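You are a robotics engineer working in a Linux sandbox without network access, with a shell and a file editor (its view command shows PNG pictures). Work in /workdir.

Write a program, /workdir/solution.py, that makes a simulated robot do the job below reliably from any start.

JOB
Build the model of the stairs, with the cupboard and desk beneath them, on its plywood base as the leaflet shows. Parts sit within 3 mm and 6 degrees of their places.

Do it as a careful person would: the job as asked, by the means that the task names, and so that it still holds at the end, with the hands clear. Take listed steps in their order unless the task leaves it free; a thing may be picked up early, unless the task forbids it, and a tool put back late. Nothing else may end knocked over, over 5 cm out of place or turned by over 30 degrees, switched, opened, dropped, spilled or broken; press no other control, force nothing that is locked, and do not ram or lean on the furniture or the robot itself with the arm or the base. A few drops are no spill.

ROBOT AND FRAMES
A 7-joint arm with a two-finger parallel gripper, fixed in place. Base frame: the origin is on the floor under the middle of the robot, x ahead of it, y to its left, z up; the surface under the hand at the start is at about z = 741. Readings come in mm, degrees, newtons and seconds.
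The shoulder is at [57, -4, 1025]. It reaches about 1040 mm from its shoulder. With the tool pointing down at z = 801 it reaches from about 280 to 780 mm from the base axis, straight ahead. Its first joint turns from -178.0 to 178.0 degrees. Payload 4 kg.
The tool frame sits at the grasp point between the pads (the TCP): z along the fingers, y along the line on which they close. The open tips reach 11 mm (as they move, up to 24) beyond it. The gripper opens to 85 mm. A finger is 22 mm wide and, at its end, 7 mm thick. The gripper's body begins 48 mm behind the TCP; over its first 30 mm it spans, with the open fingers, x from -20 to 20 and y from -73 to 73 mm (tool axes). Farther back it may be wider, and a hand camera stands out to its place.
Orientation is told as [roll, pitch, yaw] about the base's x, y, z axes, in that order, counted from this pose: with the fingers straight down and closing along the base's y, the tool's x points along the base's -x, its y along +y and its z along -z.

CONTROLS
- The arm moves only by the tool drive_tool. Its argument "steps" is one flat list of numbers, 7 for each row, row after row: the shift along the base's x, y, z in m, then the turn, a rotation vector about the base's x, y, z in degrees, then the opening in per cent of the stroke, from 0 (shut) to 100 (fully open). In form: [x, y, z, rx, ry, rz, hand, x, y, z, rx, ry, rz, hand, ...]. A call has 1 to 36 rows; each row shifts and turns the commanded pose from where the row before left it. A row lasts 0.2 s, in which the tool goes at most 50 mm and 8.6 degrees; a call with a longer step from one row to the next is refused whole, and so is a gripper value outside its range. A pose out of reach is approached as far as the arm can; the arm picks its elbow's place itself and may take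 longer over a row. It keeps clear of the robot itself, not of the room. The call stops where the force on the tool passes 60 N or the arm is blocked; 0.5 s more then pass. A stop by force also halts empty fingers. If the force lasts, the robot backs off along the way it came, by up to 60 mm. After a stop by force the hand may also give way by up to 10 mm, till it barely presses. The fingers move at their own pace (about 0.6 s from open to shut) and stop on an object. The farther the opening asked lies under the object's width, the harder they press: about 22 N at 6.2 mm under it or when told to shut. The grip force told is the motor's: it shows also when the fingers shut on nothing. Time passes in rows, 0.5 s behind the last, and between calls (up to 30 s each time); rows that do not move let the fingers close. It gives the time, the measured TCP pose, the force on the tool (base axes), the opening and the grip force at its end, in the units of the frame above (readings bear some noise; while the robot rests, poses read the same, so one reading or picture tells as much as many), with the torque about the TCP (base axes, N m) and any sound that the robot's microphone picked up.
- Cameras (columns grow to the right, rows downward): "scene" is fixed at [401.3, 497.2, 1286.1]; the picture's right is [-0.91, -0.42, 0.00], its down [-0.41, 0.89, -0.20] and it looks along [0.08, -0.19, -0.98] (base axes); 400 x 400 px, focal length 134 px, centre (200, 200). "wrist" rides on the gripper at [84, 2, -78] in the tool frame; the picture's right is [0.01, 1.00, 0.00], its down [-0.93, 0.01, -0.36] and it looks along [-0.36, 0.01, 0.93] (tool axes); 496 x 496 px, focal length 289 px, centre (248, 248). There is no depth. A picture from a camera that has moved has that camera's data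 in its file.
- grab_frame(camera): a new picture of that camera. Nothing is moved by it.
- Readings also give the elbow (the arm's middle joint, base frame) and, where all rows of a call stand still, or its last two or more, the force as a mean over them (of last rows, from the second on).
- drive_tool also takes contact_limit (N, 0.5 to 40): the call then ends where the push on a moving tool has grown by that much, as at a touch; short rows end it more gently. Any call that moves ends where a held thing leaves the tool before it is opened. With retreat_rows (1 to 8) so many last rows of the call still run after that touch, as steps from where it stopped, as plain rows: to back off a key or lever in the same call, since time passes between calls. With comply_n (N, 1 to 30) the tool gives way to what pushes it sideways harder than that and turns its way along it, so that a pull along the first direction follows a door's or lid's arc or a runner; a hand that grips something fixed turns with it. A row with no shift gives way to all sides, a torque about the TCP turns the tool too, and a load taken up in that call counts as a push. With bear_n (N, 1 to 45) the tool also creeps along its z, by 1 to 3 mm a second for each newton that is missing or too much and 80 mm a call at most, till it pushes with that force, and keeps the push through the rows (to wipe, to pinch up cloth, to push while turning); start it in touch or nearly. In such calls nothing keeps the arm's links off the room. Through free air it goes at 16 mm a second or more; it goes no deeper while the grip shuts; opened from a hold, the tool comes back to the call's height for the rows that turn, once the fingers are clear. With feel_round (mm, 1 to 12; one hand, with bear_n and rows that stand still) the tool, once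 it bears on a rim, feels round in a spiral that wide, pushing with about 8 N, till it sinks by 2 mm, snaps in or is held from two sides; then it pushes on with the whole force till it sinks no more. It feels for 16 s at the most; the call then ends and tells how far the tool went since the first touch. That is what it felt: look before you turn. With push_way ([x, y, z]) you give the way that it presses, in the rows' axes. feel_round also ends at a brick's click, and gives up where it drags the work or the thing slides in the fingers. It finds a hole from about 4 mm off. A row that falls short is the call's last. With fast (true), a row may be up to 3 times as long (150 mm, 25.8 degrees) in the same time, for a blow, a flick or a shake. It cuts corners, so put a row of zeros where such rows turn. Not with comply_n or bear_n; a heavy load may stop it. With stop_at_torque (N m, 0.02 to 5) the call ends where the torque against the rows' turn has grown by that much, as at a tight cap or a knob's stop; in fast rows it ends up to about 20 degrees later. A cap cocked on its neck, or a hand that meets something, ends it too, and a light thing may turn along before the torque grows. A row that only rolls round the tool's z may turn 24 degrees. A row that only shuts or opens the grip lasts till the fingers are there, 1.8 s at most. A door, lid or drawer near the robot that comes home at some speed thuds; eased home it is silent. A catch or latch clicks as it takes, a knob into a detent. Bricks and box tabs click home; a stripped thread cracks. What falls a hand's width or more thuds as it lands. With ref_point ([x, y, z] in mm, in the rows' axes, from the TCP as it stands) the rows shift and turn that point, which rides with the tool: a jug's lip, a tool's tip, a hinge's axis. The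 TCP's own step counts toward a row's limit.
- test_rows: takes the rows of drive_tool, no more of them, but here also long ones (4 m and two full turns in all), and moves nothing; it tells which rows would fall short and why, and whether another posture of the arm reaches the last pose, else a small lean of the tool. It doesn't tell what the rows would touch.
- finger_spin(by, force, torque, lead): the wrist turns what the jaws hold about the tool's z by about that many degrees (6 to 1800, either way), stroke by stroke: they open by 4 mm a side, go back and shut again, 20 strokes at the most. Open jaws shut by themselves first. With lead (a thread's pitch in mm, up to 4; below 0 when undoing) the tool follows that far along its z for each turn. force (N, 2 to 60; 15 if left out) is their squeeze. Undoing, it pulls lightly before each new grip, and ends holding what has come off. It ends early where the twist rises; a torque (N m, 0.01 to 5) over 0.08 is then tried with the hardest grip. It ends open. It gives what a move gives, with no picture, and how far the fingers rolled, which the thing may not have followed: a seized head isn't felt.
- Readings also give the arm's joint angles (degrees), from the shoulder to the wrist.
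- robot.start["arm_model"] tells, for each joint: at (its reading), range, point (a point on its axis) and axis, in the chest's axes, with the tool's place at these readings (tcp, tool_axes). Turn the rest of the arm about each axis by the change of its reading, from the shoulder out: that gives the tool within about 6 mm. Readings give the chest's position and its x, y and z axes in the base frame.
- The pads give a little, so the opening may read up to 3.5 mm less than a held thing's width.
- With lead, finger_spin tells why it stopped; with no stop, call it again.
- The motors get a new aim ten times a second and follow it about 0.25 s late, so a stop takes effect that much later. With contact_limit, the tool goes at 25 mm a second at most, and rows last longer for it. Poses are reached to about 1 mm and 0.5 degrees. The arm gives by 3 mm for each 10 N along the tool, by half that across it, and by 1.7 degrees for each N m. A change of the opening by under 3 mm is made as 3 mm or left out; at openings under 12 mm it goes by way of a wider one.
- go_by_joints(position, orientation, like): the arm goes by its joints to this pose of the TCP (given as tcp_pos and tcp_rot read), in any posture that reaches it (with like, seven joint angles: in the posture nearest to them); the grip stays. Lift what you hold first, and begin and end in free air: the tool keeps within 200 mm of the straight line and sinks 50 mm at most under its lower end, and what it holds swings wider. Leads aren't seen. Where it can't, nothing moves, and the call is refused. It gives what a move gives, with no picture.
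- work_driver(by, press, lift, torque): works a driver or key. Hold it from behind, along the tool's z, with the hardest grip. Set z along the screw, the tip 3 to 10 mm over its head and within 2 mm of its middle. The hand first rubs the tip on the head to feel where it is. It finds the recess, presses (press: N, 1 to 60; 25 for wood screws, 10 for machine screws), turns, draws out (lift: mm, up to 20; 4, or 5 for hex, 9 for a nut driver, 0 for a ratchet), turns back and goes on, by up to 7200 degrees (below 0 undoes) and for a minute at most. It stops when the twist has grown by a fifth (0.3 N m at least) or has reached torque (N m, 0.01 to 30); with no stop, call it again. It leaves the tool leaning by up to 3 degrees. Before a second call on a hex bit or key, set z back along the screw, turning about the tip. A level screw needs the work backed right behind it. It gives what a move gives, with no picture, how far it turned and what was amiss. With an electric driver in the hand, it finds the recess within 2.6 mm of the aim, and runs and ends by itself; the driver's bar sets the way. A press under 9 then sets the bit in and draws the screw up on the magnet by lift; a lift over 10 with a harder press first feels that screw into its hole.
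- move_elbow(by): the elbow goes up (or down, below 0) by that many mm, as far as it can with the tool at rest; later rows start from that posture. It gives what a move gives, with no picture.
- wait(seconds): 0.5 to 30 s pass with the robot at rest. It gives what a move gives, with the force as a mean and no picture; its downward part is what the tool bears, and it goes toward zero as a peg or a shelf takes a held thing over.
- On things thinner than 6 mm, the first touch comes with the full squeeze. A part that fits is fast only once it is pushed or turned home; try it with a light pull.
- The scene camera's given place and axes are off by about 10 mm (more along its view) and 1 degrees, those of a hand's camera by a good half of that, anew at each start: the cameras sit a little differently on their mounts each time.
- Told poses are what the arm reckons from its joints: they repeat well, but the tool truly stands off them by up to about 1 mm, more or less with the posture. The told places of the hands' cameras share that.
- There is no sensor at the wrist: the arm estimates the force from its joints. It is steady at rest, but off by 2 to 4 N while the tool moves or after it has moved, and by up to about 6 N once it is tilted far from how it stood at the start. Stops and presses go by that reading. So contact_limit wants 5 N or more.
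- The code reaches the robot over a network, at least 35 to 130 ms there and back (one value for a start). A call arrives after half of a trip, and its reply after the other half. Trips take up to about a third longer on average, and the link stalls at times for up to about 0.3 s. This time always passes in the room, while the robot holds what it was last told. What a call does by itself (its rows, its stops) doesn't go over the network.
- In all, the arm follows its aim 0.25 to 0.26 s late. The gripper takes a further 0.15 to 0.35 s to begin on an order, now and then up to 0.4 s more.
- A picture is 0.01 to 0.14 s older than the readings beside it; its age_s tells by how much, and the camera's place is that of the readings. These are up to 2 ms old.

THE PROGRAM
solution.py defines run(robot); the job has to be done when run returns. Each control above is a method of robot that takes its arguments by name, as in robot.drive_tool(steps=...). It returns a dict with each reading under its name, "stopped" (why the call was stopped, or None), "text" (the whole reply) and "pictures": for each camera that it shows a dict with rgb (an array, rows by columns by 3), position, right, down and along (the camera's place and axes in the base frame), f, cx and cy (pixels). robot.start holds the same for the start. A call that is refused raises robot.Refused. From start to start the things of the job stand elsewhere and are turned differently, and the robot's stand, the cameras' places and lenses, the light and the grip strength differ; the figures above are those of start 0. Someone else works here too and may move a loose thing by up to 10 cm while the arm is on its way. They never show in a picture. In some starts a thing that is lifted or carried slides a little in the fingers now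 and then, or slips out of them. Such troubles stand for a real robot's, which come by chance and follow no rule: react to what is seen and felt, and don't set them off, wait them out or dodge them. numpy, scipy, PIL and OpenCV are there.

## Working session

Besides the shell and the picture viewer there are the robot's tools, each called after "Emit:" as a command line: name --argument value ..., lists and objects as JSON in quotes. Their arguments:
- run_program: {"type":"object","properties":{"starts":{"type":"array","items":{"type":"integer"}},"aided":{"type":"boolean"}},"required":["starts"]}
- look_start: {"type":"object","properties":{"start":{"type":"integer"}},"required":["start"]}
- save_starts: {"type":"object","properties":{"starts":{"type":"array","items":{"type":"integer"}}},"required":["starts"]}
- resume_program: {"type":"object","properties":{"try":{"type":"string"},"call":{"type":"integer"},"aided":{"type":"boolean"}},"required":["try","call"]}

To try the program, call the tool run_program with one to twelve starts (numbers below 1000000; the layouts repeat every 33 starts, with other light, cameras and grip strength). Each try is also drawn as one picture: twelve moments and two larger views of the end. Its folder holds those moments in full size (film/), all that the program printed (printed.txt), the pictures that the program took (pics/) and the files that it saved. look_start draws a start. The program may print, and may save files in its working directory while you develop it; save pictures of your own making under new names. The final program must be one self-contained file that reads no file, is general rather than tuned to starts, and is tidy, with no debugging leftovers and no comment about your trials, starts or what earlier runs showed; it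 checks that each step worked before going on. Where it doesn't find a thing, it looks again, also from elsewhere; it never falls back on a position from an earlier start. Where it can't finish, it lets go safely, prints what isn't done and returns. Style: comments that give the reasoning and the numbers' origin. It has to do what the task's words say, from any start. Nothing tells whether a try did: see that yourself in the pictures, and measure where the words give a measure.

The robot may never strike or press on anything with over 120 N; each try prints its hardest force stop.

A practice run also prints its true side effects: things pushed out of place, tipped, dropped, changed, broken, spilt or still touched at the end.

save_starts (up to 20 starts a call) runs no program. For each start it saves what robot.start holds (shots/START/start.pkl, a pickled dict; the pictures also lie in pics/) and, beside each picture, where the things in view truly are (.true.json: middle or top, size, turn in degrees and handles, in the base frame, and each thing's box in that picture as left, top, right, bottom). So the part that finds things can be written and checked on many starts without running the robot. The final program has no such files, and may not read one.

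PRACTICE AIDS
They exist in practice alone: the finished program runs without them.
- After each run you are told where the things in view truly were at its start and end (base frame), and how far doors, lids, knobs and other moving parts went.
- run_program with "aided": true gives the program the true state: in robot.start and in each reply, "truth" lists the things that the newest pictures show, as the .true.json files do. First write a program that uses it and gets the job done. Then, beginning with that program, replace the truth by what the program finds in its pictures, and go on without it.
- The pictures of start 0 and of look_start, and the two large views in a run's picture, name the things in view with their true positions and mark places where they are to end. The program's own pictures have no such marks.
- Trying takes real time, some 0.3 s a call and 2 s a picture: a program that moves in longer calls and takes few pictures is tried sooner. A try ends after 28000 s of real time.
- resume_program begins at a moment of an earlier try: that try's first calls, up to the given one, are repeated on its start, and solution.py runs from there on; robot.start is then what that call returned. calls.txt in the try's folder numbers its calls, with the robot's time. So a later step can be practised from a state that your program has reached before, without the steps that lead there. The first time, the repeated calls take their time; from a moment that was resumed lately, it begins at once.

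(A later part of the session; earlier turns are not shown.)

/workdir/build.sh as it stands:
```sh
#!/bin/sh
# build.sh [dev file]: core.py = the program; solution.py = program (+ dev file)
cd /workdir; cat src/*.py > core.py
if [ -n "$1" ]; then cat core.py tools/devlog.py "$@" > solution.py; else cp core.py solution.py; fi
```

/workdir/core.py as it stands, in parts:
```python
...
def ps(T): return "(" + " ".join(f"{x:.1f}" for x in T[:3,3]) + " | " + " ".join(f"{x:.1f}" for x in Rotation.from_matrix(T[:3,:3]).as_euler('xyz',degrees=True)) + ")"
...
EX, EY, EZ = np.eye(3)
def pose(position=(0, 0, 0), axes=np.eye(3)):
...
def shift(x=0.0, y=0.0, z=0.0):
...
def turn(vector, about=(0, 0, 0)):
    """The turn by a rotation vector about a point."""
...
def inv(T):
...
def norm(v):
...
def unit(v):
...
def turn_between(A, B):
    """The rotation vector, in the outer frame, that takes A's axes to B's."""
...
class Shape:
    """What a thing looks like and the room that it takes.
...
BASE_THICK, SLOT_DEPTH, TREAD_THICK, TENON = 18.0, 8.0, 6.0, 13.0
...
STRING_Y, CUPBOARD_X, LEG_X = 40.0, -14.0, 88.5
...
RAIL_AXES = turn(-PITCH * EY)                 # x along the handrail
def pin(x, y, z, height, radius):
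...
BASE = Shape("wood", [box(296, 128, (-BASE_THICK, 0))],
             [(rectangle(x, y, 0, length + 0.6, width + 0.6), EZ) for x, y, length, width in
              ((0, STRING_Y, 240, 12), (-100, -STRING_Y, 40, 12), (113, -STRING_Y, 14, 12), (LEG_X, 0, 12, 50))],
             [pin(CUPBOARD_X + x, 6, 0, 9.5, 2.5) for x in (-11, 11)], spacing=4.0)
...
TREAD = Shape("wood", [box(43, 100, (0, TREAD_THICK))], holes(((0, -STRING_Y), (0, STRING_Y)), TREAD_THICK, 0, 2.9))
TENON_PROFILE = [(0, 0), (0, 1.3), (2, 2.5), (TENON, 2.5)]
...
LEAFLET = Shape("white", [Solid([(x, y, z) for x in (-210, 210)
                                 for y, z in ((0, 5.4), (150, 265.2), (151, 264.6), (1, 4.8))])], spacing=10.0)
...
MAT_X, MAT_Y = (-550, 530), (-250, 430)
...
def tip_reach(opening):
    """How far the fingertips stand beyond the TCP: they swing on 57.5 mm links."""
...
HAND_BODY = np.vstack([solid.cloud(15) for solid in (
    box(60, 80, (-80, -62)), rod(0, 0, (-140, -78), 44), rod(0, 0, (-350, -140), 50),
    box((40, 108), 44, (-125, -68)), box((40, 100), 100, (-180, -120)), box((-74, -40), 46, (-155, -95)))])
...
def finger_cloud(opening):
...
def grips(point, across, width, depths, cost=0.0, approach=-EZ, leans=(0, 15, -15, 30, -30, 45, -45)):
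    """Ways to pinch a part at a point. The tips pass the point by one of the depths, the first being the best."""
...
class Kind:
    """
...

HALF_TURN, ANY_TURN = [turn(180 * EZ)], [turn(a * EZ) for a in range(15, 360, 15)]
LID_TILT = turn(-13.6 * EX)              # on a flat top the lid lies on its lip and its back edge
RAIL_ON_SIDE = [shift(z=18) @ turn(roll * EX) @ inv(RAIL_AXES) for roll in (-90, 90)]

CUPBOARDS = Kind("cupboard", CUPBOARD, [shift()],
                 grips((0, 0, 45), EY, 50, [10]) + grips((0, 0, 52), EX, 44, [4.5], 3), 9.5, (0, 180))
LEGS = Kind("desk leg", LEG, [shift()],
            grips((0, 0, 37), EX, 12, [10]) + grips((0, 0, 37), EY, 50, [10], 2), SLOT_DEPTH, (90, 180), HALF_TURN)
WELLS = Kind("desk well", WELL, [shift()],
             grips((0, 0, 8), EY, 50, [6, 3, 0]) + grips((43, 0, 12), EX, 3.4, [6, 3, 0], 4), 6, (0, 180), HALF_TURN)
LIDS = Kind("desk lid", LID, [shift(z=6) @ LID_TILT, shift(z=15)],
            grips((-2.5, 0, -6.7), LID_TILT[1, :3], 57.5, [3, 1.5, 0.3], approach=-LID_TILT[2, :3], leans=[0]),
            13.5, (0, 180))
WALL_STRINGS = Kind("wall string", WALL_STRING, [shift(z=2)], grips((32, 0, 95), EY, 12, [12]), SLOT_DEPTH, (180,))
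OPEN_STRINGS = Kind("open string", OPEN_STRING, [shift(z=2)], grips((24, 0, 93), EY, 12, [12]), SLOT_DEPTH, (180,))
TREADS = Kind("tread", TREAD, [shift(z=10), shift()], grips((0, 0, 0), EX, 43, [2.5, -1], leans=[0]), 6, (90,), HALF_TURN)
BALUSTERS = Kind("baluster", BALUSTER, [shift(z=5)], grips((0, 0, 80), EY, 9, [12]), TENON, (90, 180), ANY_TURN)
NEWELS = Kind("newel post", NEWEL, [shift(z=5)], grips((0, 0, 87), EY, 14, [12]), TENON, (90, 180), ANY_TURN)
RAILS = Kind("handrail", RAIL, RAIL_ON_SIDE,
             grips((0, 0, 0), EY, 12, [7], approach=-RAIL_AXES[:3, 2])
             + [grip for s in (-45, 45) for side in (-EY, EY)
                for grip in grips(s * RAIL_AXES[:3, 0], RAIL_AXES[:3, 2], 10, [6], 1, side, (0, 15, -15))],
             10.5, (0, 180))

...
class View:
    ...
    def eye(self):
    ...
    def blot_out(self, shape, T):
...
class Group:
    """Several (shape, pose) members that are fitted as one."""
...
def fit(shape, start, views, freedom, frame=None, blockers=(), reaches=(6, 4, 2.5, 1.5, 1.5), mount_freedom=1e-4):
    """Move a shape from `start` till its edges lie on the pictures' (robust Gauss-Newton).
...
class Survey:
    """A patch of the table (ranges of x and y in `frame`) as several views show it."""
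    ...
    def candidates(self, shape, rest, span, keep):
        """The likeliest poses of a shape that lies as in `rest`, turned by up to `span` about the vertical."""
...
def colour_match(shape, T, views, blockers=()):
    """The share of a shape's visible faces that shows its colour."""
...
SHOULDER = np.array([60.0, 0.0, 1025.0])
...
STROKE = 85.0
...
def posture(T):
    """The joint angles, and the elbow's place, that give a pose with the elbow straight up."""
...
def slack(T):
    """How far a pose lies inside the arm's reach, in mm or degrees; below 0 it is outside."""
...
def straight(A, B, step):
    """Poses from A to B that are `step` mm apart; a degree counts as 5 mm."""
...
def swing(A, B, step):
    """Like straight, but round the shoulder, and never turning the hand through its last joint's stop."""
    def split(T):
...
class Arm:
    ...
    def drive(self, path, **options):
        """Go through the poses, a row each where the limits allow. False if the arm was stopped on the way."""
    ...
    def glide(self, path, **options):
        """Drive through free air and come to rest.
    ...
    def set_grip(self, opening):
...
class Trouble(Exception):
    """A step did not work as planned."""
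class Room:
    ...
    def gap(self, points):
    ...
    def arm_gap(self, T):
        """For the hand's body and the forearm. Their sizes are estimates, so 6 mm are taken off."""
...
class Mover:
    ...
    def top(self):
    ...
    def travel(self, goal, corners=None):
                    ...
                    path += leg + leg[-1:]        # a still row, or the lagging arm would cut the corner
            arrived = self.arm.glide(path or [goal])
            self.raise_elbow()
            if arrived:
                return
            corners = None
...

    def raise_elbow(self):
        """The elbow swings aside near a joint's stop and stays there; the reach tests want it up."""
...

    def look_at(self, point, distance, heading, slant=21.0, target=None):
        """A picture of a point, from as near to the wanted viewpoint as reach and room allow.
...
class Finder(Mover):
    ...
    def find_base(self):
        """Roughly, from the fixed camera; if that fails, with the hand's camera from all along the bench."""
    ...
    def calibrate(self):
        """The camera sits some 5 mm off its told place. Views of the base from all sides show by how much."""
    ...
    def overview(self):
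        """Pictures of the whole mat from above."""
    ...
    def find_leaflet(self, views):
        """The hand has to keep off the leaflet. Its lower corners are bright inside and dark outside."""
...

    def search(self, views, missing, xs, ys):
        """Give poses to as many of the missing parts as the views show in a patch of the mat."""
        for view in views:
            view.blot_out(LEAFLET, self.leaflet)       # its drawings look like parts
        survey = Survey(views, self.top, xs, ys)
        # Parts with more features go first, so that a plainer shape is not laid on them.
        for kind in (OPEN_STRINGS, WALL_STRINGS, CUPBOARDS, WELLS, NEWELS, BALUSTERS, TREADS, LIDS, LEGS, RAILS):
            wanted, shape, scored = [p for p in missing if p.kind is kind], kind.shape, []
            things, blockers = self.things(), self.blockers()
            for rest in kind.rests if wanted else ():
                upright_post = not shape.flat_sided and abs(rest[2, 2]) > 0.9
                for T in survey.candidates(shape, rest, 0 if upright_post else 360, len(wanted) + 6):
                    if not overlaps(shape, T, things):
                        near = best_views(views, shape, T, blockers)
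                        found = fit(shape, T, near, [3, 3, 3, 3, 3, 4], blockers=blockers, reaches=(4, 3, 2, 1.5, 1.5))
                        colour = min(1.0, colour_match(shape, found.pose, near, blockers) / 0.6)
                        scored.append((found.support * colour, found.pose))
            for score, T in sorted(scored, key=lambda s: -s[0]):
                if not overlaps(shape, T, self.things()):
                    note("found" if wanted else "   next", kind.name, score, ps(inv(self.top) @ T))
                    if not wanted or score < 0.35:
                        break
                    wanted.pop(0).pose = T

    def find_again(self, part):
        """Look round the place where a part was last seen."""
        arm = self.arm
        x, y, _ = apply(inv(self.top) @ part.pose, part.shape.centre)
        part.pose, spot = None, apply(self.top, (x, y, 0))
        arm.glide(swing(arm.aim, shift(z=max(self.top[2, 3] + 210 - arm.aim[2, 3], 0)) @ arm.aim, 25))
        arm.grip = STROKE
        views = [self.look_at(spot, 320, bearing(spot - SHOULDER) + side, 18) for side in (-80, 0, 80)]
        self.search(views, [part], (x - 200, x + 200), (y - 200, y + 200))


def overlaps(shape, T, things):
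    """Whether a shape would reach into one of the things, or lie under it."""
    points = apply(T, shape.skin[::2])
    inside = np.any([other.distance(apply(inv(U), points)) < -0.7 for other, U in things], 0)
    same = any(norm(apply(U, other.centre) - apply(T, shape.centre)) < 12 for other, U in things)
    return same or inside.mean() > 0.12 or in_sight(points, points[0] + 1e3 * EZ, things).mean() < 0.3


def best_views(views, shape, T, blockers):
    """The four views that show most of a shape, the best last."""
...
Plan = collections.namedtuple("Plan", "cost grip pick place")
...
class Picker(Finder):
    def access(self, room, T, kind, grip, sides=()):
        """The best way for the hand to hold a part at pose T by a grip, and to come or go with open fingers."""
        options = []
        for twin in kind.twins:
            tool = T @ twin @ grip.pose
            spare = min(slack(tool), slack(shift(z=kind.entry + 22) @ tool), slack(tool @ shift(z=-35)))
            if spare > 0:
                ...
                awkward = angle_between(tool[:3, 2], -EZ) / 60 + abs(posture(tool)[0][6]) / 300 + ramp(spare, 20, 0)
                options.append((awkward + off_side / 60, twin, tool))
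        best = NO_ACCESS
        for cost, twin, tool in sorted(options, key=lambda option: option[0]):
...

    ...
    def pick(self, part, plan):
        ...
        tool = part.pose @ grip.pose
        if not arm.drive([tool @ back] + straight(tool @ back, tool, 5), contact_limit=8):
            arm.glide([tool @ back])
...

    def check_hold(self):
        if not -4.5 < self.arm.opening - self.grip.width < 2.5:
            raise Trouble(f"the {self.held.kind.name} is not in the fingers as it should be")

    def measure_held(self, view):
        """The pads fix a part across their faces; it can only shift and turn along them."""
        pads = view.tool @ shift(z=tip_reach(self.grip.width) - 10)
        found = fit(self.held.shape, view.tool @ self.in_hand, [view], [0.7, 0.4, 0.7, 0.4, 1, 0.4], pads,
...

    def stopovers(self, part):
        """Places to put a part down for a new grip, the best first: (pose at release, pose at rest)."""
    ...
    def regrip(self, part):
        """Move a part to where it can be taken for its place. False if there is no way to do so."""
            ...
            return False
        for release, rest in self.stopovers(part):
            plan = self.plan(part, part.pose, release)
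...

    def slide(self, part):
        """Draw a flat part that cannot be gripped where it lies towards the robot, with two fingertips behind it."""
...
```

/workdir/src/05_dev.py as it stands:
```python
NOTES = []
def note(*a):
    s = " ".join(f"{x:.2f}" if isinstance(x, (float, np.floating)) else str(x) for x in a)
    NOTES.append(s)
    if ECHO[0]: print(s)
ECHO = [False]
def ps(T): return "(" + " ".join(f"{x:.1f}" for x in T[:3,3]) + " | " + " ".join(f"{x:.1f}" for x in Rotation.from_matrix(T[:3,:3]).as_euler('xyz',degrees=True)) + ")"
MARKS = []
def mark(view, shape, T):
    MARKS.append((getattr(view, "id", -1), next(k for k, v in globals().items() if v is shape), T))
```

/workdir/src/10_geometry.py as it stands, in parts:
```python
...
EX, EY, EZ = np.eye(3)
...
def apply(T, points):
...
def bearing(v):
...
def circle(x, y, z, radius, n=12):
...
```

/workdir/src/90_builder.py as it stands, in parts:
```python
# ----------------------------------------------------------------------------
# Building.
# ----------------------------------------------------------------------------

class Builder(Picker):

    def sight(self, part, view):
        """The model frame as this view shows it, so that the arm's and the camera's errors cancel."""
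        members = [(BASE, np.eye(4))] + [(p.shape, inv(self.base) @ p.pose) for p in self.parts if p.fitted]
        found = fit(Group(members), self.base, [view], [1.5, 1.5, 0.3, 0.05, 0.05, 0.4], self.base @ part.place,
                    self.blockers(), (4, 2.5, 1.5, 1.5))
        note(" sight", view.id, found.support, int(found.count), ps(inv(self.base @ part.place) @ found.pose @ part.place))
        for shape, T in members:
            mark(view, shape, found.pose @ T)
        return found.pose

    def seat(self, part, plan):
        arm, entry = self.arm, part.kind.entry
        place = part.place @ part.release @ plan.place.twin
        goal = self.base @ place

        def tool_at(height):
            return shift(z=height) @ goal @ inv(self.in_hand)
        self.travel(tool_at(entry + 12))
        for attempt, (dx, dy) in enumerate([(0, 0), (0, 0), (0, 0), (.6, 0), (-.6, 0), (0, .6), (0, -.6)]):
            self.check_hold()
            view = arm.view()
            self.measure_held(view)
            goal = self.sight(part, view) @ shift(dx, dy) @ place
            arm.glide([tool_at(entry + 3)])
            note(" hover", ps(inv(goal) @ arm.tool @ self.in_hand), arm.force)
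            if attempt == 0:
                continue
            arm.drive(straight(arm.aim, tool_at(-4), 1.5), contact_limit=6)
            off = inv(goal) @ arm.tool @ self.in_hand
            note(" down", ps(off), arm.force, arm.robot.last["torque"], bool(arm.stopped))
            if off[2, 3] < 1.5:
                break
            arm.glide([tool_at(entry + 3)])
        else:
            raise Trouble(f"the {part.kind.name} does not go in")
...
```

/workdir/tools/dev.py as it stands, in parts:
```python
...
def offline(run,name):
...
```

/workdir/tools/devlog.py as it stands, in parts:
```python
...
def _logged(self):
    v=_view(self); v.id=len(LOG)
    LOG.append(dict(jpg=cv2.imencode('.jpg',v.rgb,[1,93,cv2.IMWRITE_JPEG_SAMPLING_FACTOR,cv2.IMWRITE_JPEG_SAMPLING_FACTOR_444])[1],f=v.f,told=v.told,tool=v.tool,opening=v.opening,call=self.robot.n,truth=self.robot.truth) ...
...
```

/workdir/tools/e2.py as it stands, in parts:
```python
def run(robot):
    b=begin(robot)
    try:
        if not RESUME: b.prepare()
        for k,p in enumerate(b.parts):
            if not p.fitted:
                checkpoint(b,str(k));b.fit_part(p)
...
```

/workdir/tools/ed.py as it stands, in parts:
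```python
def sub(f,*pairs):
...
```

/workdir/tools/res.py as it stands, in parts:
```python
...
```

```bash
cd /workdir/tools && python3 - <<'E'
from ed import sub
sub('20','18.0, 8.0, 6.0, 13.0','18.0, 8.0, 6.0, 17.0',
('BALUSTER = Shape','RAIL = Shape'),'''BALUSTER = Shape("white", turned=[(0, 0, TENON_PROFILE + [
    (TENON, 5), (31, 5), (34.5, 3.8), (40.3, 5), (90, 4.2), (95, 2.6), (95, 0)])])
NEWEL = Shape("brown", turned=[(0, 0, TENON_PROFILE + [
    (TENON, 6.9), (38, 6.9), (42, 4.4), (49, 6.3), (73, 4.7), (77, 6.9), (97, 6.9),
    (97, 2.5), (105, 2.5), (107, 1.3), (107, 0)])])
''')
sub('25','post_z.mean() + 96.7 + 7','post_z.mean() + 97 + 7','grips((-2.5, 0, -6.7)','grips((0, -2.5, -6.7)')
E
cd .. && ./build.sh && cd tools && cat > t10.py <<'E'
from dev import *
import core
b,D,V=offline('008_start2','end')
def slips(view,shape,T,pads,blockers):
    down=unit(-pads[2,:3]*(1,0,1));out=[]
    for drop,side,ang in itertools.product((-3,0,3,6,9,12),(0,),(-6,-3,0,3,6)):
        S=pose(drop*down+side*np.cross(EY,down))@turn(ang*EY)
        f=fit(shape,pads@S@inv(pads)@T,[view],[.7,.4,2,.4,1.5,.4],pads,blockers,reaches=(5,3,2,1.5))
        out.append((f.support,f))
    return sorted(out,key=lambda o:-o[0])
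for ref,ids,kind,w in ((23,(24,25),CUPBOARDS,50),(29,(30,31,32),LEGS,12),(36,(37,38),WELLS,3.4),(48,(49,50),WALL_STRINGS,12),(54,(55,56),OPEN_STRINGS,12),(63,(64,),TREADS,43),(93,(94,),TREADS,43),(None,(99,100,101,110,111,112),BALUSTERS,9),(None,(139,140,141),NEWELS,14)):
    ih=inv(V[ref].tool)@[T for j,k,T in D['marks'] if j==ref][0] if ref else inv(kind.grips[0].pose)
    for i in ids:
        v=V[i];pads=v.tool@shift(z=tip_reach(w)-10);t=time.time()
        bl=[(getattr(core,k),T) for j,k,T in D['marks'] if j==i][1:]
        o=slips(v,kind.shape,v.tool@ih,pads,bl);t=time.time()-t
        print(kind.name,i,round(t,2));seen=[]
        for s,f in o:
            d=inv(pads)@f.pose@inv(v.tool@ih)@pads
            if all(norm((d-e)[:3,3])+norm(turn_between(d,e))>1.2 for e in seen) and len(seen)<4: seen.append(d);print('    ',round(s,2),int(f.count),ps(d))
E
python3 t10.py
```

```text
cupboard 24 0.09
     0.61 121 (-0.2 0.1 0.0 | -0.0 -0.8 0.1)
     0.57 121 (-0.5 -0.0 1.0 | 0.1 0.3 0.2)
     0.51 120 (0.1 0.1 -0.8 | -0.0 2.3 0.1)
     0.5 119 (-0.1 -0.0 0.1 | 0.1 3.2 0.2)
cupboard 25 0.09
     0.66 121 (-0.2 0.1 0.1 | 0.0 -0.6 0.1)
     0.59 122 (-0.5 -0.1 1.2 | 0.0 0.6 0.2)
     0.52 119 (-0.0 0.1 -0.6 | -0.0 2.3 0.2)
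     0.49 122 (-0.4 0.1 0.7 | -0.1 -4.0 0.1)
desk leg 30 0.07
     0.62 40 (-0.0 0.1 -0.1 | -0.2 -0.0 0.2)
     0.62 40 (0.9 0.1 1.2 | -0.1 -4.7 0.1)
     0.6 39 (0.6 0.0 1.0 | -0.1 -3.9 0.1)
     0.57 40 (0.2 0.1 -0.6 | -0.2 -0.8 0.2)
desk leg 31 0.07
     0.63 40 (-0.0 0.0 0.0 | -0.1 -0.4 0.2)
     0.59 40 (1.1 0.1 -1.0 | -0.1 0.5 0.2)
     0.58 35 (0.8 0.0 1.3 | -0.0 -4.7 0.1)
     0.57 39 (-0.7 0.0 -1.2 | -0.1 4.0 0.2)
desk leg 32 0.07
     0.65 40 (0.9 0.1 -0.9 | -0.1 0.5 0.2)
     0.65 40 (-0.2 0.0 0.2 | -0.0 -0.4 0.2)
     0.63 40 (0.9 0.1 1.2 | 0.0 -5.0 0.2)
     0.59 40 (0.5 0.1 1.1 | 0.0 -3.9 0.2)
desk well 37 0.09
     0.26 161 (-3.0 -0.3 11.3 | 0.0 1.8 0.4)
     0.25 160 (-2.0 -0.3 9.1 | -0.0 1.4 0.4)
     0.25 159 (-1.7 -0.2 9.1 | 0.1 0.4 0.1)
     0.23 163 (-2.8 -0.3 11.6 | 0.1 0.8 0.2)
desk well 38 0.09
     0.26 156 (-0.1 -0.1 2.6 | 0.1 -0.4 0.2)
     0.26 154 (0.4 -0.2 0.5 | -0.1 1.0 0.5)
     0.25 156 (-1.5 -0.2 7.2 | 0.2 -1.2 0.0)
     0.24 152 (0.4 0.2 -0.7 | -0.2 -1.6 -0.2)
wall string 49 0.15
     0.56 98 (-0.1 -0.1 0.0 | -0.1 0.0 0.1)
     0.53 92 (0.4 -0.1 0.9 | -0.2 3.8 0.3)
     0.51 96 (0.4 0.1 -3.3 | -0.1 -1.1 0.1)
     0.5 93 (0.6 -0.1 0.2 | -0.1 2.1 0.2)
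wall string 50 0.15
     0.61 100 (-0.0 -0.1 -0.1 | -0.0 -0.2 0.0)
     0.59 97 (0.2 0.0 -1.7 | 0.0 -0.7 0.0)
     0.55 97 (-0.2 -0.2 1.4 | -0.1 2.2 0.1)
     0.52 106 (-0.6 -0.3 3.2 | -0.1 2.1 0.1)
open string 55 0.13
     0.85 143 (-0.2 -0.1 6.5 | -0.1 0.3 0.2)
     0.75 138 (0.1 0.1 4.6 | -0.0 -0.2 0.2)
     0.69 130 (0.4 0.2 1.6 | -0.0 -0.8 0.2)
     0.67 130 (1.0 0.2 1.9 | -0.0 -1.7 0.1)
open string 56 0.13
     0.85 143 (-0.2 -0.1 6.5 | -0.2 0.2 0.2)
     0.75 130 (0.3 0.2 3.8 | -0.0 -0.5 0.2)
     0.68 130 (0.9 0.2 2.2 | -0.0 -1.6 0.1)
     0.66 144 (-0.8 -0.1 9.4 | -0.1 1.1 0.2)
tread 64 0.1
     0.84 102 (-0.2 -0.0 0.4 | 0.3 -0.2 0.0)
     0.65 102 (1.3 -0.1 0.3 | 0.2 -1.4 -0.1)
     0.58 102 (0.1 0.3 -1.2 | -0.0 -1.9 -0.4)
     0.54 104 (0.5 0.2 2.6 | 0.1 -3.4 0.3)
tread 94 0.1
     0.71 101 (-0.2 -0.0 0.4 | -0.2 -0.4 0.1)
     0.54 102 (0.5 0.1 1.6 | -0.2 -2.6 0.4)
     0.53 101 (-0.2 0.1 1.3 | -0.1 -1.6 0.3)
     0.52 102 (-0.2 0.3 3.1 | -0.2 -3.8 0.6)
baluster 99 0.11
     0.71 49 (0.4 0.3 -0.5 | 0.2 -0.7 -0.0)
     0.69 50 (-0.4 0.3 0.5 | 0.2 -0.2 -0.0)
     0.57 48 (-0.2 0.3 -3.8 | -0.0 1.6 0.0)
     0.54 53 (0.0 0.4 0.7 | -0.0 2.3 -0.0)
baluster 100 0.14
     0.66 51 (-0.1 0.3 -0.1 | 0.2 -0.3 0.0)
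     0.6 48 (0.4 0.3 -0.8 | 0.2 -1.0 -0.0)
     0.56 48 (0.2 0.2 -2.0 | -0.1 0.1 0.0)
     0.56 50 (-0.2 0.3 -3.8 | -0.1 1.5 0.0)
baluster 101 0.15
     0.67 51 (-0.1 0.3 0.0 | 0.2 -0.2 0.0)
     0.59 49 (-0.1 0.2 -3.4 | -0.1 1.4 -0.0)
     0.57 48 (0.1 0.2 -2.6 | -0.1 0.7 0.0)
     0.54 49 (-0.2 0.1 5.0 | 0.1 -2.3 -0.0)
baluster 110 0.11
     0.65 51 (-0.4 0.2 0.8 | 0.2 -0.3 0.0)
     0.65 51 (0.2 0.3 0.2 | 0.2 -0.7 -0.0)
     0.58 48 (-0.0 0.2 -3.5 | -0.0 1.2 0.0)
     0.56 47 (0.1 0.1 2.3 | 0.0 -1.4 -0.0)
baluster 111 0.15
     0.62 50 (0.2 0.2 0.2 | 0.2 -0.7 -0.0)
     0.62 49 (-0.4 0.2 0.9 | 0.1 -0.3 0.0)
     0.59 48 (0.0 0.1 -2.2 | -0.0 0.7 0.0)
     0.56 47 (0.1 0.1 2.5 | 0.1 -1.6 -0.0)
baluster 112 0.16
     0.61 48 (-0.2 0.2 -4.5 | -0.1 2.1 0.0)
     0.61 49 (-0.4 0.2 0.9 | 0.1 -0.1 -0.0)
     0.61 49 (0.2 0.2 0.0 | 0.2 -0.8 -0.0)
     0.54 49 (0.2 0.0 4.6 | 0.2 -2.7 -0.0)
newel post 139 0.13
     0.63 75 (-0.5 0.4 -1.0 | 0.2 -0.5 0.0)
     0.53 75 (-0.4 0.5 -0.3 | 0.0 1.7 -0.0)
     0.48 74 (-0.1 0.5 -2.2 | 0.4 -3.0 -0.0)
     0.43 75 (-0.7 0.3 1.5 | 0.2 -1.2 0.0)
newel post 140 0.19
     0.59 74 (-0.5 0.4 -0.7 | 0.1 -0.5 0.0)
     0.49 76 (-0.5 0.4 -0.1 | -0.1 1.5 -0.0)
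     0.42 74 (-0.2 0.4 -1.8 | 0.2 -3.2 -0.0)
     0.4 73 (-0.6 0.3 1.3 | 0.1 -1.3 0.0)
newel post 141 0.19
     0.57 74 (-0.5 0.3 -0.8 | 0.1 -0.6 0.0)
     0.42 74 (0.0 0.4 -2.2 | 0.3 -3.8 -0.0)
     0.4 76 (-0.4 0.3 -0.0 | 0.0 1.9 0.0)
     0.4 73 (-0.6 0.3 1.5 | 0.2 -1.3 0.0)
```

```bash
cd /workdir/tools && python3 - <<'E'
from ed import sub
sub('25','''TREADS = Kind("tread", TREAD, [shift(z=10), shift()], grips(''','''TREADS = Kind("tread", TREAD, [shift(z=10) @ turn(90 * EZ), shift()],
              grips(''',
'''             10.5, (0, 180))''','''             10, (0, 180), [turn(180 * EY)])''')
sub('60','''            arrived = self.arm.glide(path or [goal])
            self.raise_elbow()
''','''            arrived = self.arm.glide(path or [goal])
            self.check_hold()
            self.raise_elbow()
''',
'''    def raise_elbow(self):''','''    def check_hold(self):
        arm, part = self.arm, self.held
        if part is not None and (arm.opening < 1.5 or "left the tool" in str(arm.stopped)):
            part.pose, self.held = arm.tool @ self.in_hand, None
            raise Trouble(f"the {part.kind.name} slipped out of the fingers")

    def raise_elbow(self):''')
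sub('70',('''    def search(self, views''','def overlaps'),'''    def search(self, views, missing, xs, ys):
        """Give poses to as many of the missing parts as the views show in a patch of the mat."""
        for view in views:
            view.blot_out(LEAFLET, self.leaflet)       # its drawings look like parts
        survey = Survey(views, self.top, xs, ys)
        # Parts with more features go first, so that a plainer shape is not laid on them.
        for kind in (OPEN_STRINGS, WALL_STRINGS, CUPBOARDS, WELLS, NEWELS, BALUSTERS, TREADS, LIDS, LEGS, RAILS):
            wanted, shape, scored = [p for p in missing if p.kind is kind], kind.shape, []
            things, blockers = self.things(), self.blockers()
            for rest in kind.rests if wanted else ():
                upright_post = not shape.flat_sided and abs(rest[2, 2]) > 0.9
                for T in survey.candidates(shape, rest, 0 if upright_post else 360, len(wanted) + 6):
                    if not overlaps(shape, T, things):
                        near = best_views(views, shape, T, blockers)
                        found = fit(shape, T, near, [3, 3, 3, 3, 3, 4], blockers=blockers, reaches=(4, 3, 2, 1.5, 1.5))
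                        colour = min(1.0, colour_match(shape, found.pose, near, blockers) / 0.6)
                        scored.append((found.support * colour, found.pose))
            for score, T in sorted(scored, key=lambda s: -s[0]):
                if not overlaps(shape, T, self.things()):
                    note("found" if wanted else "   next", kind.name, score, ps(inv(self.top) @ T))
                    if not wanted or score < 0.45:
                        break
                    wanted.pop(0).pose = kind.nearest_twin(T, self.top @ kind.rests[0])

    def rise(self):
        """Open the empty hand and take it straight up, over the height of any loose part."""
        arm = self.arm
        arm.glide(swing(arm.aim, shift(z=max(self.top[2, 3] + 210 - arm.aim[2, 3], 0)) @ arm.aim, 25))
        arm.grip = STROKE

    def find_again(self, part):
        """Look round the place where a part was last seen, and failing that over the whole mat."""
        self.rise()
        if part.pose is not None:
            x, y, _ = apply(inv(self.top) @ part.pose, part.shape.centre)
            part.pose, spot = None, apply(self.top, (x, y, 0))
            views = [self.look_at(spot, 320, bearing(spot - SHOULDER) + side, 18) for side in (-80, 0, 80)]
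            note("find again", [view.id for view in views])
            self.search(views, [part], (x - 200, x + 200), (y - 200, y + 200))
        if part.pose is None:
            self.search(self.overview(), [part], MAT_X, MAT_Y)
        if part.pose is None:
            raise Trouble(f"the {part.kind.name} cannot be found")


''')
sub('25','''

HALF_TURN, ANY''','''
    def nearest_twin(self, T, other):
        """Of the poses that look the same as T, the one that is turned least from another."""
        return min((T @ twin for twin in self.twins), key=lambda U: norm(turn_between(other, U)))


HALF_TURN, ANY''')
sub('80','''        for twin in kind.twins:
            tool = T @ twin @ grip.pose
''','''        for k, twin in enumerate(kind.twins):
            tool = T @ twin @ grip.pose
''','''                options.append((awkward + off_side / 60, twin, tool))
''','''                reversed_ = k > 0 and kind.shape.flat_sided
                options.append((awkward + off_side / 60 + 1.2 * reversed_, twin, tool))
''',
('''        if not arm.drive([tool @ back]''','''    def stopovers'''),'''        arrived = arm.drive([tool @ back] + straight(tool @ back, tool, 5), contact_limit=8)
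        note(" at", ps(inv(tool) @ arm.tool), arm.force)
        if arrived or norm((arm.tool - tool)[:3, 3]) < 2:
            arm.set_grip(0)
        note(" shut", arm.opening, ps(inv(tool) @ arm.tool), arm.force, arm.robot.last["finger_force"])
        if not -min(4.5, grip.width / 2) < arm.opening - grip.width < 2.5:
            self.withdraw(plan.pick.opening)
            raise Trouble(f"the fingers did not close on the {part.kind.name}")
        self.held, self.in_hand, self.taken = part, inv(grip.pose), (part.pose, plan.pick.opening)
        arm.glide(straight(arm.aim, shift(z=24) @ arm.aim, 6))
        self.measure_held()

    def measure_held(self):
        """See how the part sits in the hand. The pads fix it across their faces, but it may slide down and turn."""
        self.check_hold()
        view, shape, blockers = self.arm.view(), self.held.shape, self.blockers([self.held])
        pads = view.tool @ shift(z=tip_reach(view.opening) - 10)
        before, down = inv(pads) @ view.tool @ self.in_hand, unit(-pads[2, :3] * (1, 0, 1))

        def merit(found):
            # Edges behind the part bear out many a pose by chance, so a slide has to be seen clearly.
            slide = inv(pads) @ found.pose @ inv(before)
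            return found.support - 0.025 * np.sqrt(norm(slide[:3, 3]) + norm(turn_between(np.eye(4), slide)))
        slides = [pose(drop * down + aside * np.cross(EY, down)) @ turn(angle * EY) for drop, aside, angle in
                  itertools.product(range(-3, 16, 3), (0, -4, 4), (0, -3, 3, -6, 6, -10, 10))]
        found = max((fit(shape, pads @ slide @ before, [view], [0.5, 0.4, 1, 0.4, 1, 0.4], pads, blockers,
                         (4, 2.5, 1.5, 1.5)) for slide in slides), key=merit)
        note(" held", view.id, found.support, int(found.count), ps(inv(pads) @ found.pose @ inv(before)), view.opening, against(view, self.held, found.pose))
        mark(view, self.held.shape, found.pose)
        if found.support < 0.35:
            raise Trouble(f"the {self.held.kind.name} has turned in the fingers")
        self.in_hand = inv(view.tool) @ found.pose
        return view

    def withdraw(self, opening):
        self.arm.set_grip(opening)
        self.arm.glide(straight(self.arm.aim, self.arm.aim @ shift(z=-35), 9))

    def let_go(self, opening):
        arm, part = self.arm, self.held
        part.pose, self.held = arm.tool @ self.in_hand, None
        arm.drive([pose(arm.tool[:3, 3], arm.aim[:3, :3])])      # the arm stops pushing before the fingers part
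        self.withdraw(opening)

    def set_down(self, T, opening):
        """Lower the held part to a pose till it touches, and let go."""
        arm = self.arm
        self.travel(shift(z=30) @ T @ inv(self.in_hand))
        with contextlib.suppress(Trouble):
            self.measure_held()
        if self.held is not None:
            tool = T @ inv(self.in_hand)
            arm.drive(straight(shift(z=20) @ tool, shift(z=-6) @ tool, 2), contact_limit=5)
            note(" down", ps(inv(tool) @ arm.tool), arm.force, bool(arm.stopped))
            self.let_go(opening)

''',
('''        for release, rest in self.stopovers(part):''','''    def slide'''),'''
        def ways():
            for k, (release, rest) in enumerate(self.stopovers(part)):
                first = self.plan(part, part.pose, release)
                second = first and self.plan(part, rest, self.base @ part.place @ part.release, part.kind.camera)
                if second:
                    yield first.cost + second.cost + k / 50, first, release, rest
        best = min(itertools.islice(ways(), 12), key=lambda way: way[0], default=None)
        if best is None:
            return False
        _, plan, release, rest = best
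        note("stopover", best[0], ps(inv(self.base) @ release))
        self.pick(part, plan)
        self.set_down(release @ plan.place.twin, plan.place.opening)
        part.pose = rest
        return True

''')
open('/workdir/src/90_builder.py','w').write('''# ----------------------------------------------------------------------------
# Building.
# ----------------------------------------------------------------------------

# Where a part is aimed, try by try. Slots leave 0.3 mm a side, which is about as true as the arm lands.
AIMS = [(0, 0)] * 3 + [circle(0, 0, 0, radius, n)[k, :2] for radius, n in ((0.6, 4), (1.2, 6)) for k in range(n)]


class Builder(Picker):

    def sight(self, part, view):
        """The model frame as this view shows it, so that the arm's and the camera's errors cancel."""
        members = [(BASE, np.eye(4))] + [(p.shape, inv(self.base) @ p.pose) for p in self.parts if p.fitted]
        found = fit(Group(members), self.base, [view], [1.5, 1.5, 0.3, 0.05, 0.05, 0.4], self.base @ part.place,
                    self.blockers(), (4, 2.5, 1.5, 1.5))
        note(" sight", view.id, found.support, int(found.count), ps(inv(self.base @ part.place) @ found.pose @ part.place))
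        for shape, T in members:
            mark(view, shape, found.pose @ T)
        return found.pose

    def swung(self, tread, view, model):
        """How far a tread's free hole is off the string's under it: till its post is in, it swings on its pin."""
        found = fit(TREAD, model @ inv(self.base) @ tread.pose, [view], [0.3, 0.3, 0.05, 0.05, 0.05, 3],
                    model @ tread.place @ shift(y=STRING_Y), self.blockers([tread]))
        tread.pose = self.base @ inv(model) @ found.pose
        off = apply(inv(model @ tread.place) @ found.pose, -STRING_Y * EY)[:2] + (0, STRING_Y)
        note(" swung", found.support, int(found.count), off)
        return off

    def seat(self, part, plan):
        """Lower the held part onto its pins or into its slots. Where it stops high, lift it, look and aim anew."""
        arm, entry, model = self.arm, part.kind.entry, self.base
        place = part.place @ part.release @ plan.place.twin

        def tool_at(height, aside=(0, 0)):
            return model @ shift(*aside, height) @ place @ inv(self.in_hand)
        self.travel(tool_at(entry + 16))
        for aim in [None] + AIMS:
            view = self.measure_held()
            model = self.sight(part, view)
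            mouth = np.zeros(2) if part.shape.flat_sided else self.swung(part.mates[0], view, model)
            arm.glide([tool_at(entry + 3, mouth + (0 if aim is None else aim))])
            self.check_hold()
            note(" hover", ps(inv(model) @ arm.tool @ self.in_hand @ inv(pose((0, 0, 0), place[:3, :3])) - pose(place[:3, 3], np.zeros((3, 3)))), arm.force)
            if aim is None:
                continue
            path = []
            if mouth.any():
                # The tenon enters the tread and then brings it round over the string's hole.
                path = straight(arm.aim, tool_at(entry - 3, mouth + aim), 1.5) + [tool_at(entry - 4.5, aim)] * 2
            arm.drive(path + straight(path[-1] if path else arm.aim, tool_at(-7, aim), 1.5), contact_limit=6)
            self.check_hold()
            height = (inv(model) @ arm.tool @ self.in_hand - place)[2, 3]
            note(" down", ps(inv(model) @ arm.tool @ self.in_hand @ inv(pose((0, 0, 0), place[:3, :3])) - pose(place[:3, 3], np.zeros((3, 3)))), arm.force, bool(arm.stopped))
            if height < 1.8:
                return self.let_go(plan.place.opening)
            arm.glide([shift(z=max(entry - height, 0) + 3) @ arm.aim])
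        raise Trouble(f"the {part.kind.name} does not go in")

    def inspect(self, part):
        """Whether the part is seen in its place."""
        view = self.arm.view()
        goal, blockers = self.sight(part, view) @ part.place, self.blockers([part])
        found = fit(part.shape, goal, [view], [1, 1, 1, 1, 1, 2], blockers=blockers)
        mark(view, part.shape, found.pose)
        off = inv(goal) @ found.pose
        note("INSPECT", part.kind.name, found.support, int(found.count), colour_match(part.shape, found.pose, [view], blockers), ps(off), against(view, part, goal))
        part.fitted = found.support > 0.45 and norm(off[:3, 3]) < 2.5 and norm(turn_between(goal, found.pose)) < 4
        if part.fitted:
            part.pose = self.base @ part.place @ (off if part.kind is TREADS else np.eye(4))
        return part.fitted

    def choose(self, part):
        """Like parts stand in for one another, so take the one that is easiest to get at. Gives its plan."""
        alike = [p for p in self.parts if p.kind is part.kind and not p.fitted and p.pose is not None]
        plans = [(self.plan(p, p.pose, self.base @ part.place @ part.release, part.kind.camera), p) for p in alike]
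        plan, best = min(plans, key=lambda option: option[0].cost if option[0] else np.inf)
        part.pose, best.pose = best.pose, part.pose
        return plan

    def fit_part(self, part):
        lost = part.pose is None
        for _ in range(9):
            try:
                if self.held is not None:
                    self.set_down(*self.taken)
                if lost:
                    self.find_again(part)
                plan, lost = self.choose(part), False
                if plan:
                    self.pick(part, plan)
                    self.seat(part, plan)
                    if self.inspect(part):
                        return
                    raise Trouble(f"the {part.kind.name} does not sit in its place")
                if not self.regrip(part):
                    self.slide(part)
            except Trouble as trouble:
                note("TROUBLE", trouble)
                print(f"Trying again: {trouble}.")
                if part.pose is None:
                    raise
                lost = True
        raise Trouble(f"the {part.kind.name} could not be fitted")

    def prepare(self):
        self.find_base()
        self.calibrate()
        views = self.overview()
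        self.find_leaflet(views)
        self.search(views, self.parts, MAT_X, (MAT_Y[0], 330))
        self.unknown = []


''')
open('/workdir/src/05_dev.py','a').write('''def against(view, part, T):
    c = apply(T, part.shape.centre)
    near = [t for t in getattr(view, "truth", None) or [] if t["name"].split()[-1] in part.kind.name or part.kind.name in t["name"]]
    if not near: return ""
    t = min(near, key=lambda t: norm(t["centre"] - c))
    return f"TRUE {np.round(t['centre'] - c, 1)} foot {t['foot_top_z'][0] - apply(T, part.shape.corners)[:, 2].min():.1f} tilt {t.get('tilt')}"
''')
E
sed -i 's/v=_view(self); v.id=len(LOG)/v=_view(self); v.id=len(LOG); v.truth=self.robot.truth/' devlog.py
cat > t5.py <<'E'
from dev import *
b,D,V=offline('008_start2','end')
for p in b.parts[:-1]: p.pose,p.fitted=b.base@p.place,True
b.held=None
part=b.parts[-1];part.pose=part.kind.nearest_twin(part.pose,b.top@part.kind.rests[0])
print(ps(inv(b.top)@part.pose),b.choose(part))
b.pick=lambda p,plan:print(plan.cost,ps(plan.grip.pose),plan.pick,plan.place);b.set_down=lambda *a:0
t=time.time();print(b.regrip(part),time.time()-t)
print({t['name'] for v in V for t in v.truth or []})
E
cd .. && ./build.sh && python3 tools/t5.py
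```

```text
(0.1 -167.6 16.2 | -92.7 -1.7 -32.9) None
False 36.19582724571228
{'open string', 'model desk leg', 'wall string', 'crate', 'model desk well', 'stair model leaflet', 'beech offcut', 'model desk lid', 'hinge tub', 'handrail', 'newel post', 'baluster', 'model cupboard', 'stair tread'}
```

```bash
cd /workdir/tools && cat > t5.py <<'E'
from dev import *
b,D,V=offline('008_start2','end')
for p in b.parts[:-1]: p.pose,p.fitted=b.base@p.place,True
b.held=None
part=b.parts[-1];part.pose=part.kind.nearest_twin(part.pose,b.top@part.kind.rests[0]);K=part.kind
room=b.room([part]);print(apply(inv(b.base),SHOULDER))
print([t for v in V for t in v.truth or [] if 'rail' in t['name']][:1],b.top[2,3])
print('pick',[(i,round(a.cost,1)) for i,g in enumerate(K.grips) if (a:=b.access(room,part.pose,K,g)).twin is not None])
print('goal',[(i,round(a.cost,1)) for i,g in enumerate(K.grips) if (a:=b.access(room,b.base@part.place,K,g,K.camera)).twin is not None])
for i,g in enumerate(K.grips): print(i,g.cost,ps(inv(RAIL_AXES)@g.pose))
for rel,rest in list(b.stopovers(part))[:4]:
    print(ps(inv(b.base)@rel@RAIL_AXES))
    print(' rel',[(i,round(a.cost,1)) for i,g in enumerate(K.grips) if (a:=b.access(room,rel,K,g)).twin is not None])
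    print(' rest',[(i,round(a.cost,1)) for i,g in enumerate(K.grips) if (a:=b.access(room,rest,K,g)).twin is not None])
    for i in range(6,14):
        T=rel@K.grips[i].pose
        if T[2,2]<0: print('   ',i,round(slack(T)),np.round(posture(T)[0]),round(room.arm_gap(T),1),round(room.height(apply(T,HAND_BODY)),1),round(room.height(apply(T,finger_cloud(10))),1),round(room.gap(apply(T,finger_cloud(16))),1))
E
python3 t5.py
```

```text
[ 124.08 -584.07  262.09]
[{'name': 'handrail', 'centre': [203.0, 410.0, 763.0], 'size': [216.0, 16.0, 144.0], 'yaw': -69.0, 'tilt': 90, 'foot_top_z': [755.0, 771.0]}] 744.9079989030977
pick [(8, np.float64(1.2)), (9, np.float64(1.3)), (12, np.float64(1.2)), (13, np.float64(1.3)), (22, np.float64(2.1)), (23, np.float64(2.0)), (24, np.float64(1.9)), (25, np.float64(2.2)), (30, np.float64(2.2)), (31, np.float64(2.1)), (32, np.float64(2.0)), (33, np.float64(2.2))]
goal [(0, np.float64(1.5)), (1, np.float64(1.7)), (2, np.float64(1.0)), (3, np.float64(1.2)), (4, np.float64(2.2)), (5, np.float64(2.5)), (14, np.float64(0.8)), (15, np.float64(0.9)), (34, np.float64(1.0))]
0 0.0 (0.0 0.0 17.9 | 180.0 0.0 180.0)
1 0.0 (0.0 0.0 17.9 | 180.0 0.0 0.0)
2 0.75 (4.6 0.0 17.3 | 180.0 -15.0 180.0)
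3 0.75 (4.6 0.0 17.3 | 180.0 15.0 0.0)
4 0.75 (-4.6 0.0 17.3 | 180.0 15.0 180.0)
5 0.75 (-4.6 0.0 17.3 | 180.0 -15.0 0.0)
6 1.0 (-45.0 18.9 0.0 | 90.0 0.0 0.0)
7 1.0 (-45.0 18.9 0.0 | -90.0 0.0 -180.0)
8 1.0 (-45.0 -18.9 0.0 | 90.0 0.0 180.0)
9 1.0 (-45.0 -18.9 0.0 | -90.0 0.0 0.0)
10 1.0 (45.0 18.9 -0.0 | 90.0 0.0 0.0)
11 1.0 (45.0 18.9 -0.0 | -90.0 0.0 -180.0)
12 1.0 (45.0 -18.9 -0.0 | 90.0 0.0 180.0)
13 1.0 (45.0 -18.9 -0.0 | -90.0 0.0 0.0)
14 1.5 (8.9 0.0 15.5 | 180.0 -30.0 180.0)
15 1.5 (8.9 0.0 15.5 | 180.0 30.0 0.0)
16 1.5 (-8.9 0.0 15.5 | 180.0 30.0 180.0)
17 1.5 (-8.9 0.0 15.5 | 180.0 -30.0 0.0)
18 1.75 (-49.9 18.3 0.0 | 90.0 0.0 15.0)
19 1.75 (-49.9 18.3 0.0 | -90.0 0.0 -165.0)
20 1.75 (-40.1 18.3 0.0 | 90.0 0.0 -15.0)
21 1.75 (-40.1 18.3 0.0 | -90.0 0.0 165.0)
22 1.75 (-40.1 -18.3 0.0 | 90.0 0.0 -165.0)
23 1.75 (-40.1 -18.3 0.0 | -90.0 -0.0 15.0)
24 1.75 (-49.9 -18.3 0.0 | 90.0 0.0 165.0)
25 1.75 (-49.9 -18.3 0.0 | -90.0 0.0 -15.0)
26 1.75 (40.1 18.3 -0.0 | 90.0 0.0 15.0)
27 1.75 (40.1 18.3 -0.0 | -90.0 0.0 -165.0)
28 1.75 (49.9 18.3 -0.0 | 90.0 0.0 -15.0)
29 1.75 (49.9 18.3 -0.0 | -90.0 0.0 165.0)
30 1.75 (49.9 -18.3 -0.0 | 90.0 0.0 -165.0)
31 1.75 (49.9 -18.3 -0.0 | -90.0 -0.0 15.0)
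32 1.75 (40.1 -18.3 -0.0 | 90.0 0.0 165.0)
33 1.75 (40.1 -18.3 -0.0 | -90.0 0.0 -15.0)
34 2.25 (12.7 0.0 12.7 | 180.0 -45.0 180.0)
35 2.25 (12.7 0.0 12.7 | 180.0 45.0 0.0)
36 2.25 (-12.7 0.0 12.7 | 180.0 45.0 180.0)
37 2.25 (-12.7 0.0 12.7 | 180.0 -45.0 0.0)
(267.0 -180.0 10.5 | -27.0 0.0 -90.0)
 rel [(8, np.float64(3.1)), (9, np.float64(3.0)), (12, np.float64(1.8)), (13, np.float64(1.9)), (24, np.float64(3.0)), (25, np.float64(3.1)), (30, np.float64(1.9)), (31, np.float64(1.8))]
 rest []
    8 43 [ 73.  62.   0.  99.  64.  70. -71.] -9.5 29.6 4.1 0.2
    9 43 [ 73.  62.   0.  99.  64.  70. 109.] 1.6 29.6 4.1 0.5
    12 48 [ 77.  60.   0. 116.  65.  65. -85.] 1.6 29.6 4.1 9.5
    13 48 [ 77.  60.   0. 116.  65.  65.  95.] 1.6 29.6 4.1 9.5
(267.0 -180.0 10.5 | 27.0 -0.0 -90.0)
 rel [(6, np.float64(3.1)), (7, np.float64(3.2)), (10, np.float64(2.0)), (11, np.float64(1.9)), (18, np.float64(3.0)), (19, np.float64(3.1)), (28, np.float64(1.9)), (29, np.float64(1.8))]
 rest []
    6 16 [  10.   73.    0.   62.  -40.   97. -121.] 1.6 29.6 4.1 -0.7
    7 16 [ 10.  73.   0.  62. -40.  97.  59.] 1.6 29.6 4.1 -0.7
    10 23 [   4.   68.    0.   78.  -35.   90. -111.] 1.6 29.6 4.1 9.5
    11 23 [  4.  68.   0.  78. -35.  90.  69.] 1.6 29.6 4.1 9.5
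(267.0 -180.0 10.5 | -27.0 0.0 90.0)
 rel [(8, np.float64(2.0)), (9, np.float64(1.9)), (12, np.float64(3.1)), (13, np.float64(3.2)), (24, np.float64(1.9)), (25, np.float64(1.8)), (30, np.float64(3.0)), (31, np.float64(3.1))]
 rest []
    8 23 [   4.   68.    0.   78.  -35.   90. -111.] 1.6 29.6 4.1 9.5
    9 23 [  4.  68.   0.  78. -35.  90.  69.] 1.6 29.6 4.1 9.5
    12 16 [  10.   73.    0.   62.  -40.   97. -121.] 1.6 29.6 4.1 -0.7
    13 16 [ 10.  73.   0.  62. -40.  97.  59.] 1.6 29.6 4.1 -0.7
(267.0 -180.0 10.5 | 27.0 0.0 90.0)
 rel [(6, np.float64(1.8)), (7, np.float64(1.9)), (10, np.float64(3.1)), (11, np.float64(3.0)), (18, np.float64(1.9)), (19, np.float64(1.8)), (28, np.float64(3.0)), (29, np.float64(3.1))]
 rest []
    6 48 [ 77.  60.   0. 116.  65.  65. -85.] 1.6 29.6 4.1 9.5
    7 48 [ 77.  60.   0. 116.  65.  65.  95.] 1.6 29.6 4.1 9.5
    10 43 [ 73.  62.   0.  99.  64.  70. -71.] -9.5 29.6 4.1 0.2
    11 43 [ 73.  62.   0.  99.  64.  70. 109.] 1.6 29.6 4.1 0.5
```

```bash
cd /workdir/tools && python3 - <<'E'
from ed import sub
sub('25','''             grips((0, 0, 0), EY, 12, [7], approach=-RAIL_AXES[:3, 2])
''','''             [grip for s in (0, -35, 35)
              for grip in grips(s * RAIL_AXES[:3, 0], EY, 12, [9], abs(s) / 70, -RAIL_AXES[:3, 2])]
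''')
sub('80',('''    def plan(self''','''    def remeasure'''),'''    def holds(self, part, T, sides=()):
        """The access to a part at pose T, as a function of the grip's number."""
        room = self.room([part])
        return functools.cache(lambda k: self.access(room, T, part.kind, part.kind.grips[k], sides))

    def final_holds(self, part):
        return self.holds(part, self.base @ part.place @ part.release, part.kind.camera)

''',
'''

class Picker''','''

def best_plan(kind, picks, places):
    """The grip that best serves both for taking a part and for putting it down, or None."""
    best = Plan(np.inf, None, None, None)
    for k, grip in enumerate(kind.grips):
        if grip.cost + 1 < best.cost and grip.cost + picks(k).cost < best.cost:
            best = min(best, Plan(grip.cost + picks(k).cost + places(k).cost, grip, picks(k), places(k)),
                       key=lambda plan: plan.cost)
    return best if best.grip else None


class Picker''',
('''        room = self.room([part])
        if all(self.access''','''                if second:'''),'''        here, final = self.holds(part, part.pose), self.final_holds(part)

        def ways():
            for k, (release, rest) in enumerate(self.stopovers(part)):
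                first = best_plan(part.kind, here, self.holds(part, release))
                second = first and best_plan(part.kind, final, self.holds(part, rest))
''')
sub('90','''        plans = [(self.plan(p, p.pose, self.base @ part.place @ part.release, part.kind.camera), p) for p in alike]
''','''        final = self.final_holds(part)
        plans = [(best_plan(p.kind, self.holds(p, p.pose), final), p) for p in alike]
''')
E
cat > t5.py <<'E'
from dev import *
b,D,V=offline('008_start2','end')
for p in b.parts[:-1]: p.pose,p.fitted=b.base@p.place,True
b.held=None
part=b.parts[-1];part.pose=part.kind.nearest_twin(part.pose,b.top@part.kind.rests[0])
print(ps(inv(b.top)@part.pose),b.choose(part))
sh=lambda plan:print(plan.cost,ps(inv(RAIL_AXES)@plan.grip.pose),*[(a.cost,ps(a.twin),a.opening) for a in plan[2:]])
b.pick=lambda p,plan:sh(plan);b.set_down=lambda *a:0
t=time.time();print(b.regrip(part),time.time()-t);sh(b.choose(part))
E
cd .. && ./build.sh tools/e2.py && python3 tools/t5.py && python3 tools/res.py 008_start2 12
```

```text
(0.1 -167.6 16.2 | -92.7 -1.7 -32.9) None
stopover 6.62 (267.0 -180.0 10.5 | -31.3 29.1 -106.4)
4.040161019430455 (45.0 -18.9 -0.0 | 90.0 0.0 180.0) (np.float64(1.2054634287333852), '(0.0 0.0 0.0 | 0.0 0.0 0.0)', 26) (np.float64(1.8346975906970693), '(0.0 0.0 0.0 | 0.0 0.0 0.0)', 26)
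True 1.1201846599578857
2.584184441586766 (-35.0 0.0 15.9 | 180.0 0.0 180.0) (np.float64(0.560101580368448), '(0.0 0.0 0.0 | 0.0 0.0 0.0)', 28) (np.float64(1.524082861218318), '(0.0 0.0 0.0 | 0.0 0.0 0.0)', 28)
call 292
```

Emit:
resume_program --try "008_start2" --call 292 --aided true

```text
start 2: the program ran to its end; ended at 1072 s after 302 calls; force stops 0; side effects: none; picture: runs/009_start2/film.png
truly, at the start (base frame, mm): model cupboard middle [169.0, 835.0, 773.0], turned -179.0 degrees; model desk leg middle [50.0, 506.0, 772.0], turned -44.0 degrees; model desk well middle [-55.0, 774.0, 752.0], turned 22.0 degrees; model desk lid middle [-78.0, 602.0, 758.0], turned -38.0 degrees; wall string middle [115.0, 655.0, 830.0], turned -126.0 degrees; open string middle [72.0, 665.0, 824.0], turned -122.0 degrees; stair tread middle [423.0, 329.0, 758.0], turned 35.0 degrees; newel post middle [494.0, 184.0, 804.0], turned -36.0 degrees; stair tread middle [557.0, 242.0, 758.0], turned 68.0 degrees; baluster middle [429.0, 231.0, 798.0], turned -36.0 degrees; stair tread middle [501.0, 402.0, 758.0], turned 42.0 degrees; baluster middle [461.0, 207.0, 798.0], turned -36.0 degrees; stair tread middle [590.0, 325.0, 758.0], turned 47.0 degrees; baluster middle [358.0, 282.0, 798.0], turned -36.0 degrees; stair tread middle [527.0, 473.0, 758.0], turned 60.0 degrees; baluster middle [526.0, 160.0, 798.0], turned -36.0 degrees
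truly, at the end (base frame, mm): model desk well middle [-53.0, 764.0, 752.0], turned 26.0 degrees; model desk lid middle [281.0, 434.0, 753.0], turned -38.0 degrees; stair tread middle [251.0, 582.0, 812.0], turned -36.0 degrees; stair tread middle [218.0, 605.0, 786.0], turned 144.0 degrees; stair tread middle [316.0, 535.0, 864.0], turned -36.0 degrees; stair tread middle [348.0, 511.0, 890.0], turned 144.0 degrees; stair tread middle [380.0, 488.0, 916.0], turned 144.0 degrees; stair tread middle [283.0, 558.0, 838.0], turned 144.0 degrees; newel post middle [357.0, 456.0, 956.0], turned -24.0 degrees; handrail middle [409.0, 245.0, 772.0], turned 47.0 degrees
Trying again: the handrail does not go in.
Trying again: the fingers did not close on the handrail.
Trying again: the fingers did not close on the handrail.
Trying again: the fingers did not close on the handrail.
Trying again: the fingers did not close on the handrail.
Trying again: the fingers did not close on the handrail.
Trying again: the fingers did not close on the handrail.
Trying again: the fingers did not close on the handrail.
t recent call last):
  File "solution.py", line 1540, in run
    checkpoint(b,str(k));b.fit_part(p)
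                         ~~~~~~~~~~^^^
  File "solution.py", line 1478, in fit_part
    raise Trouble(f"the {part.kind.name} could not be fitted")
<run_path>.Trouble: the handrail could not be fitted
```

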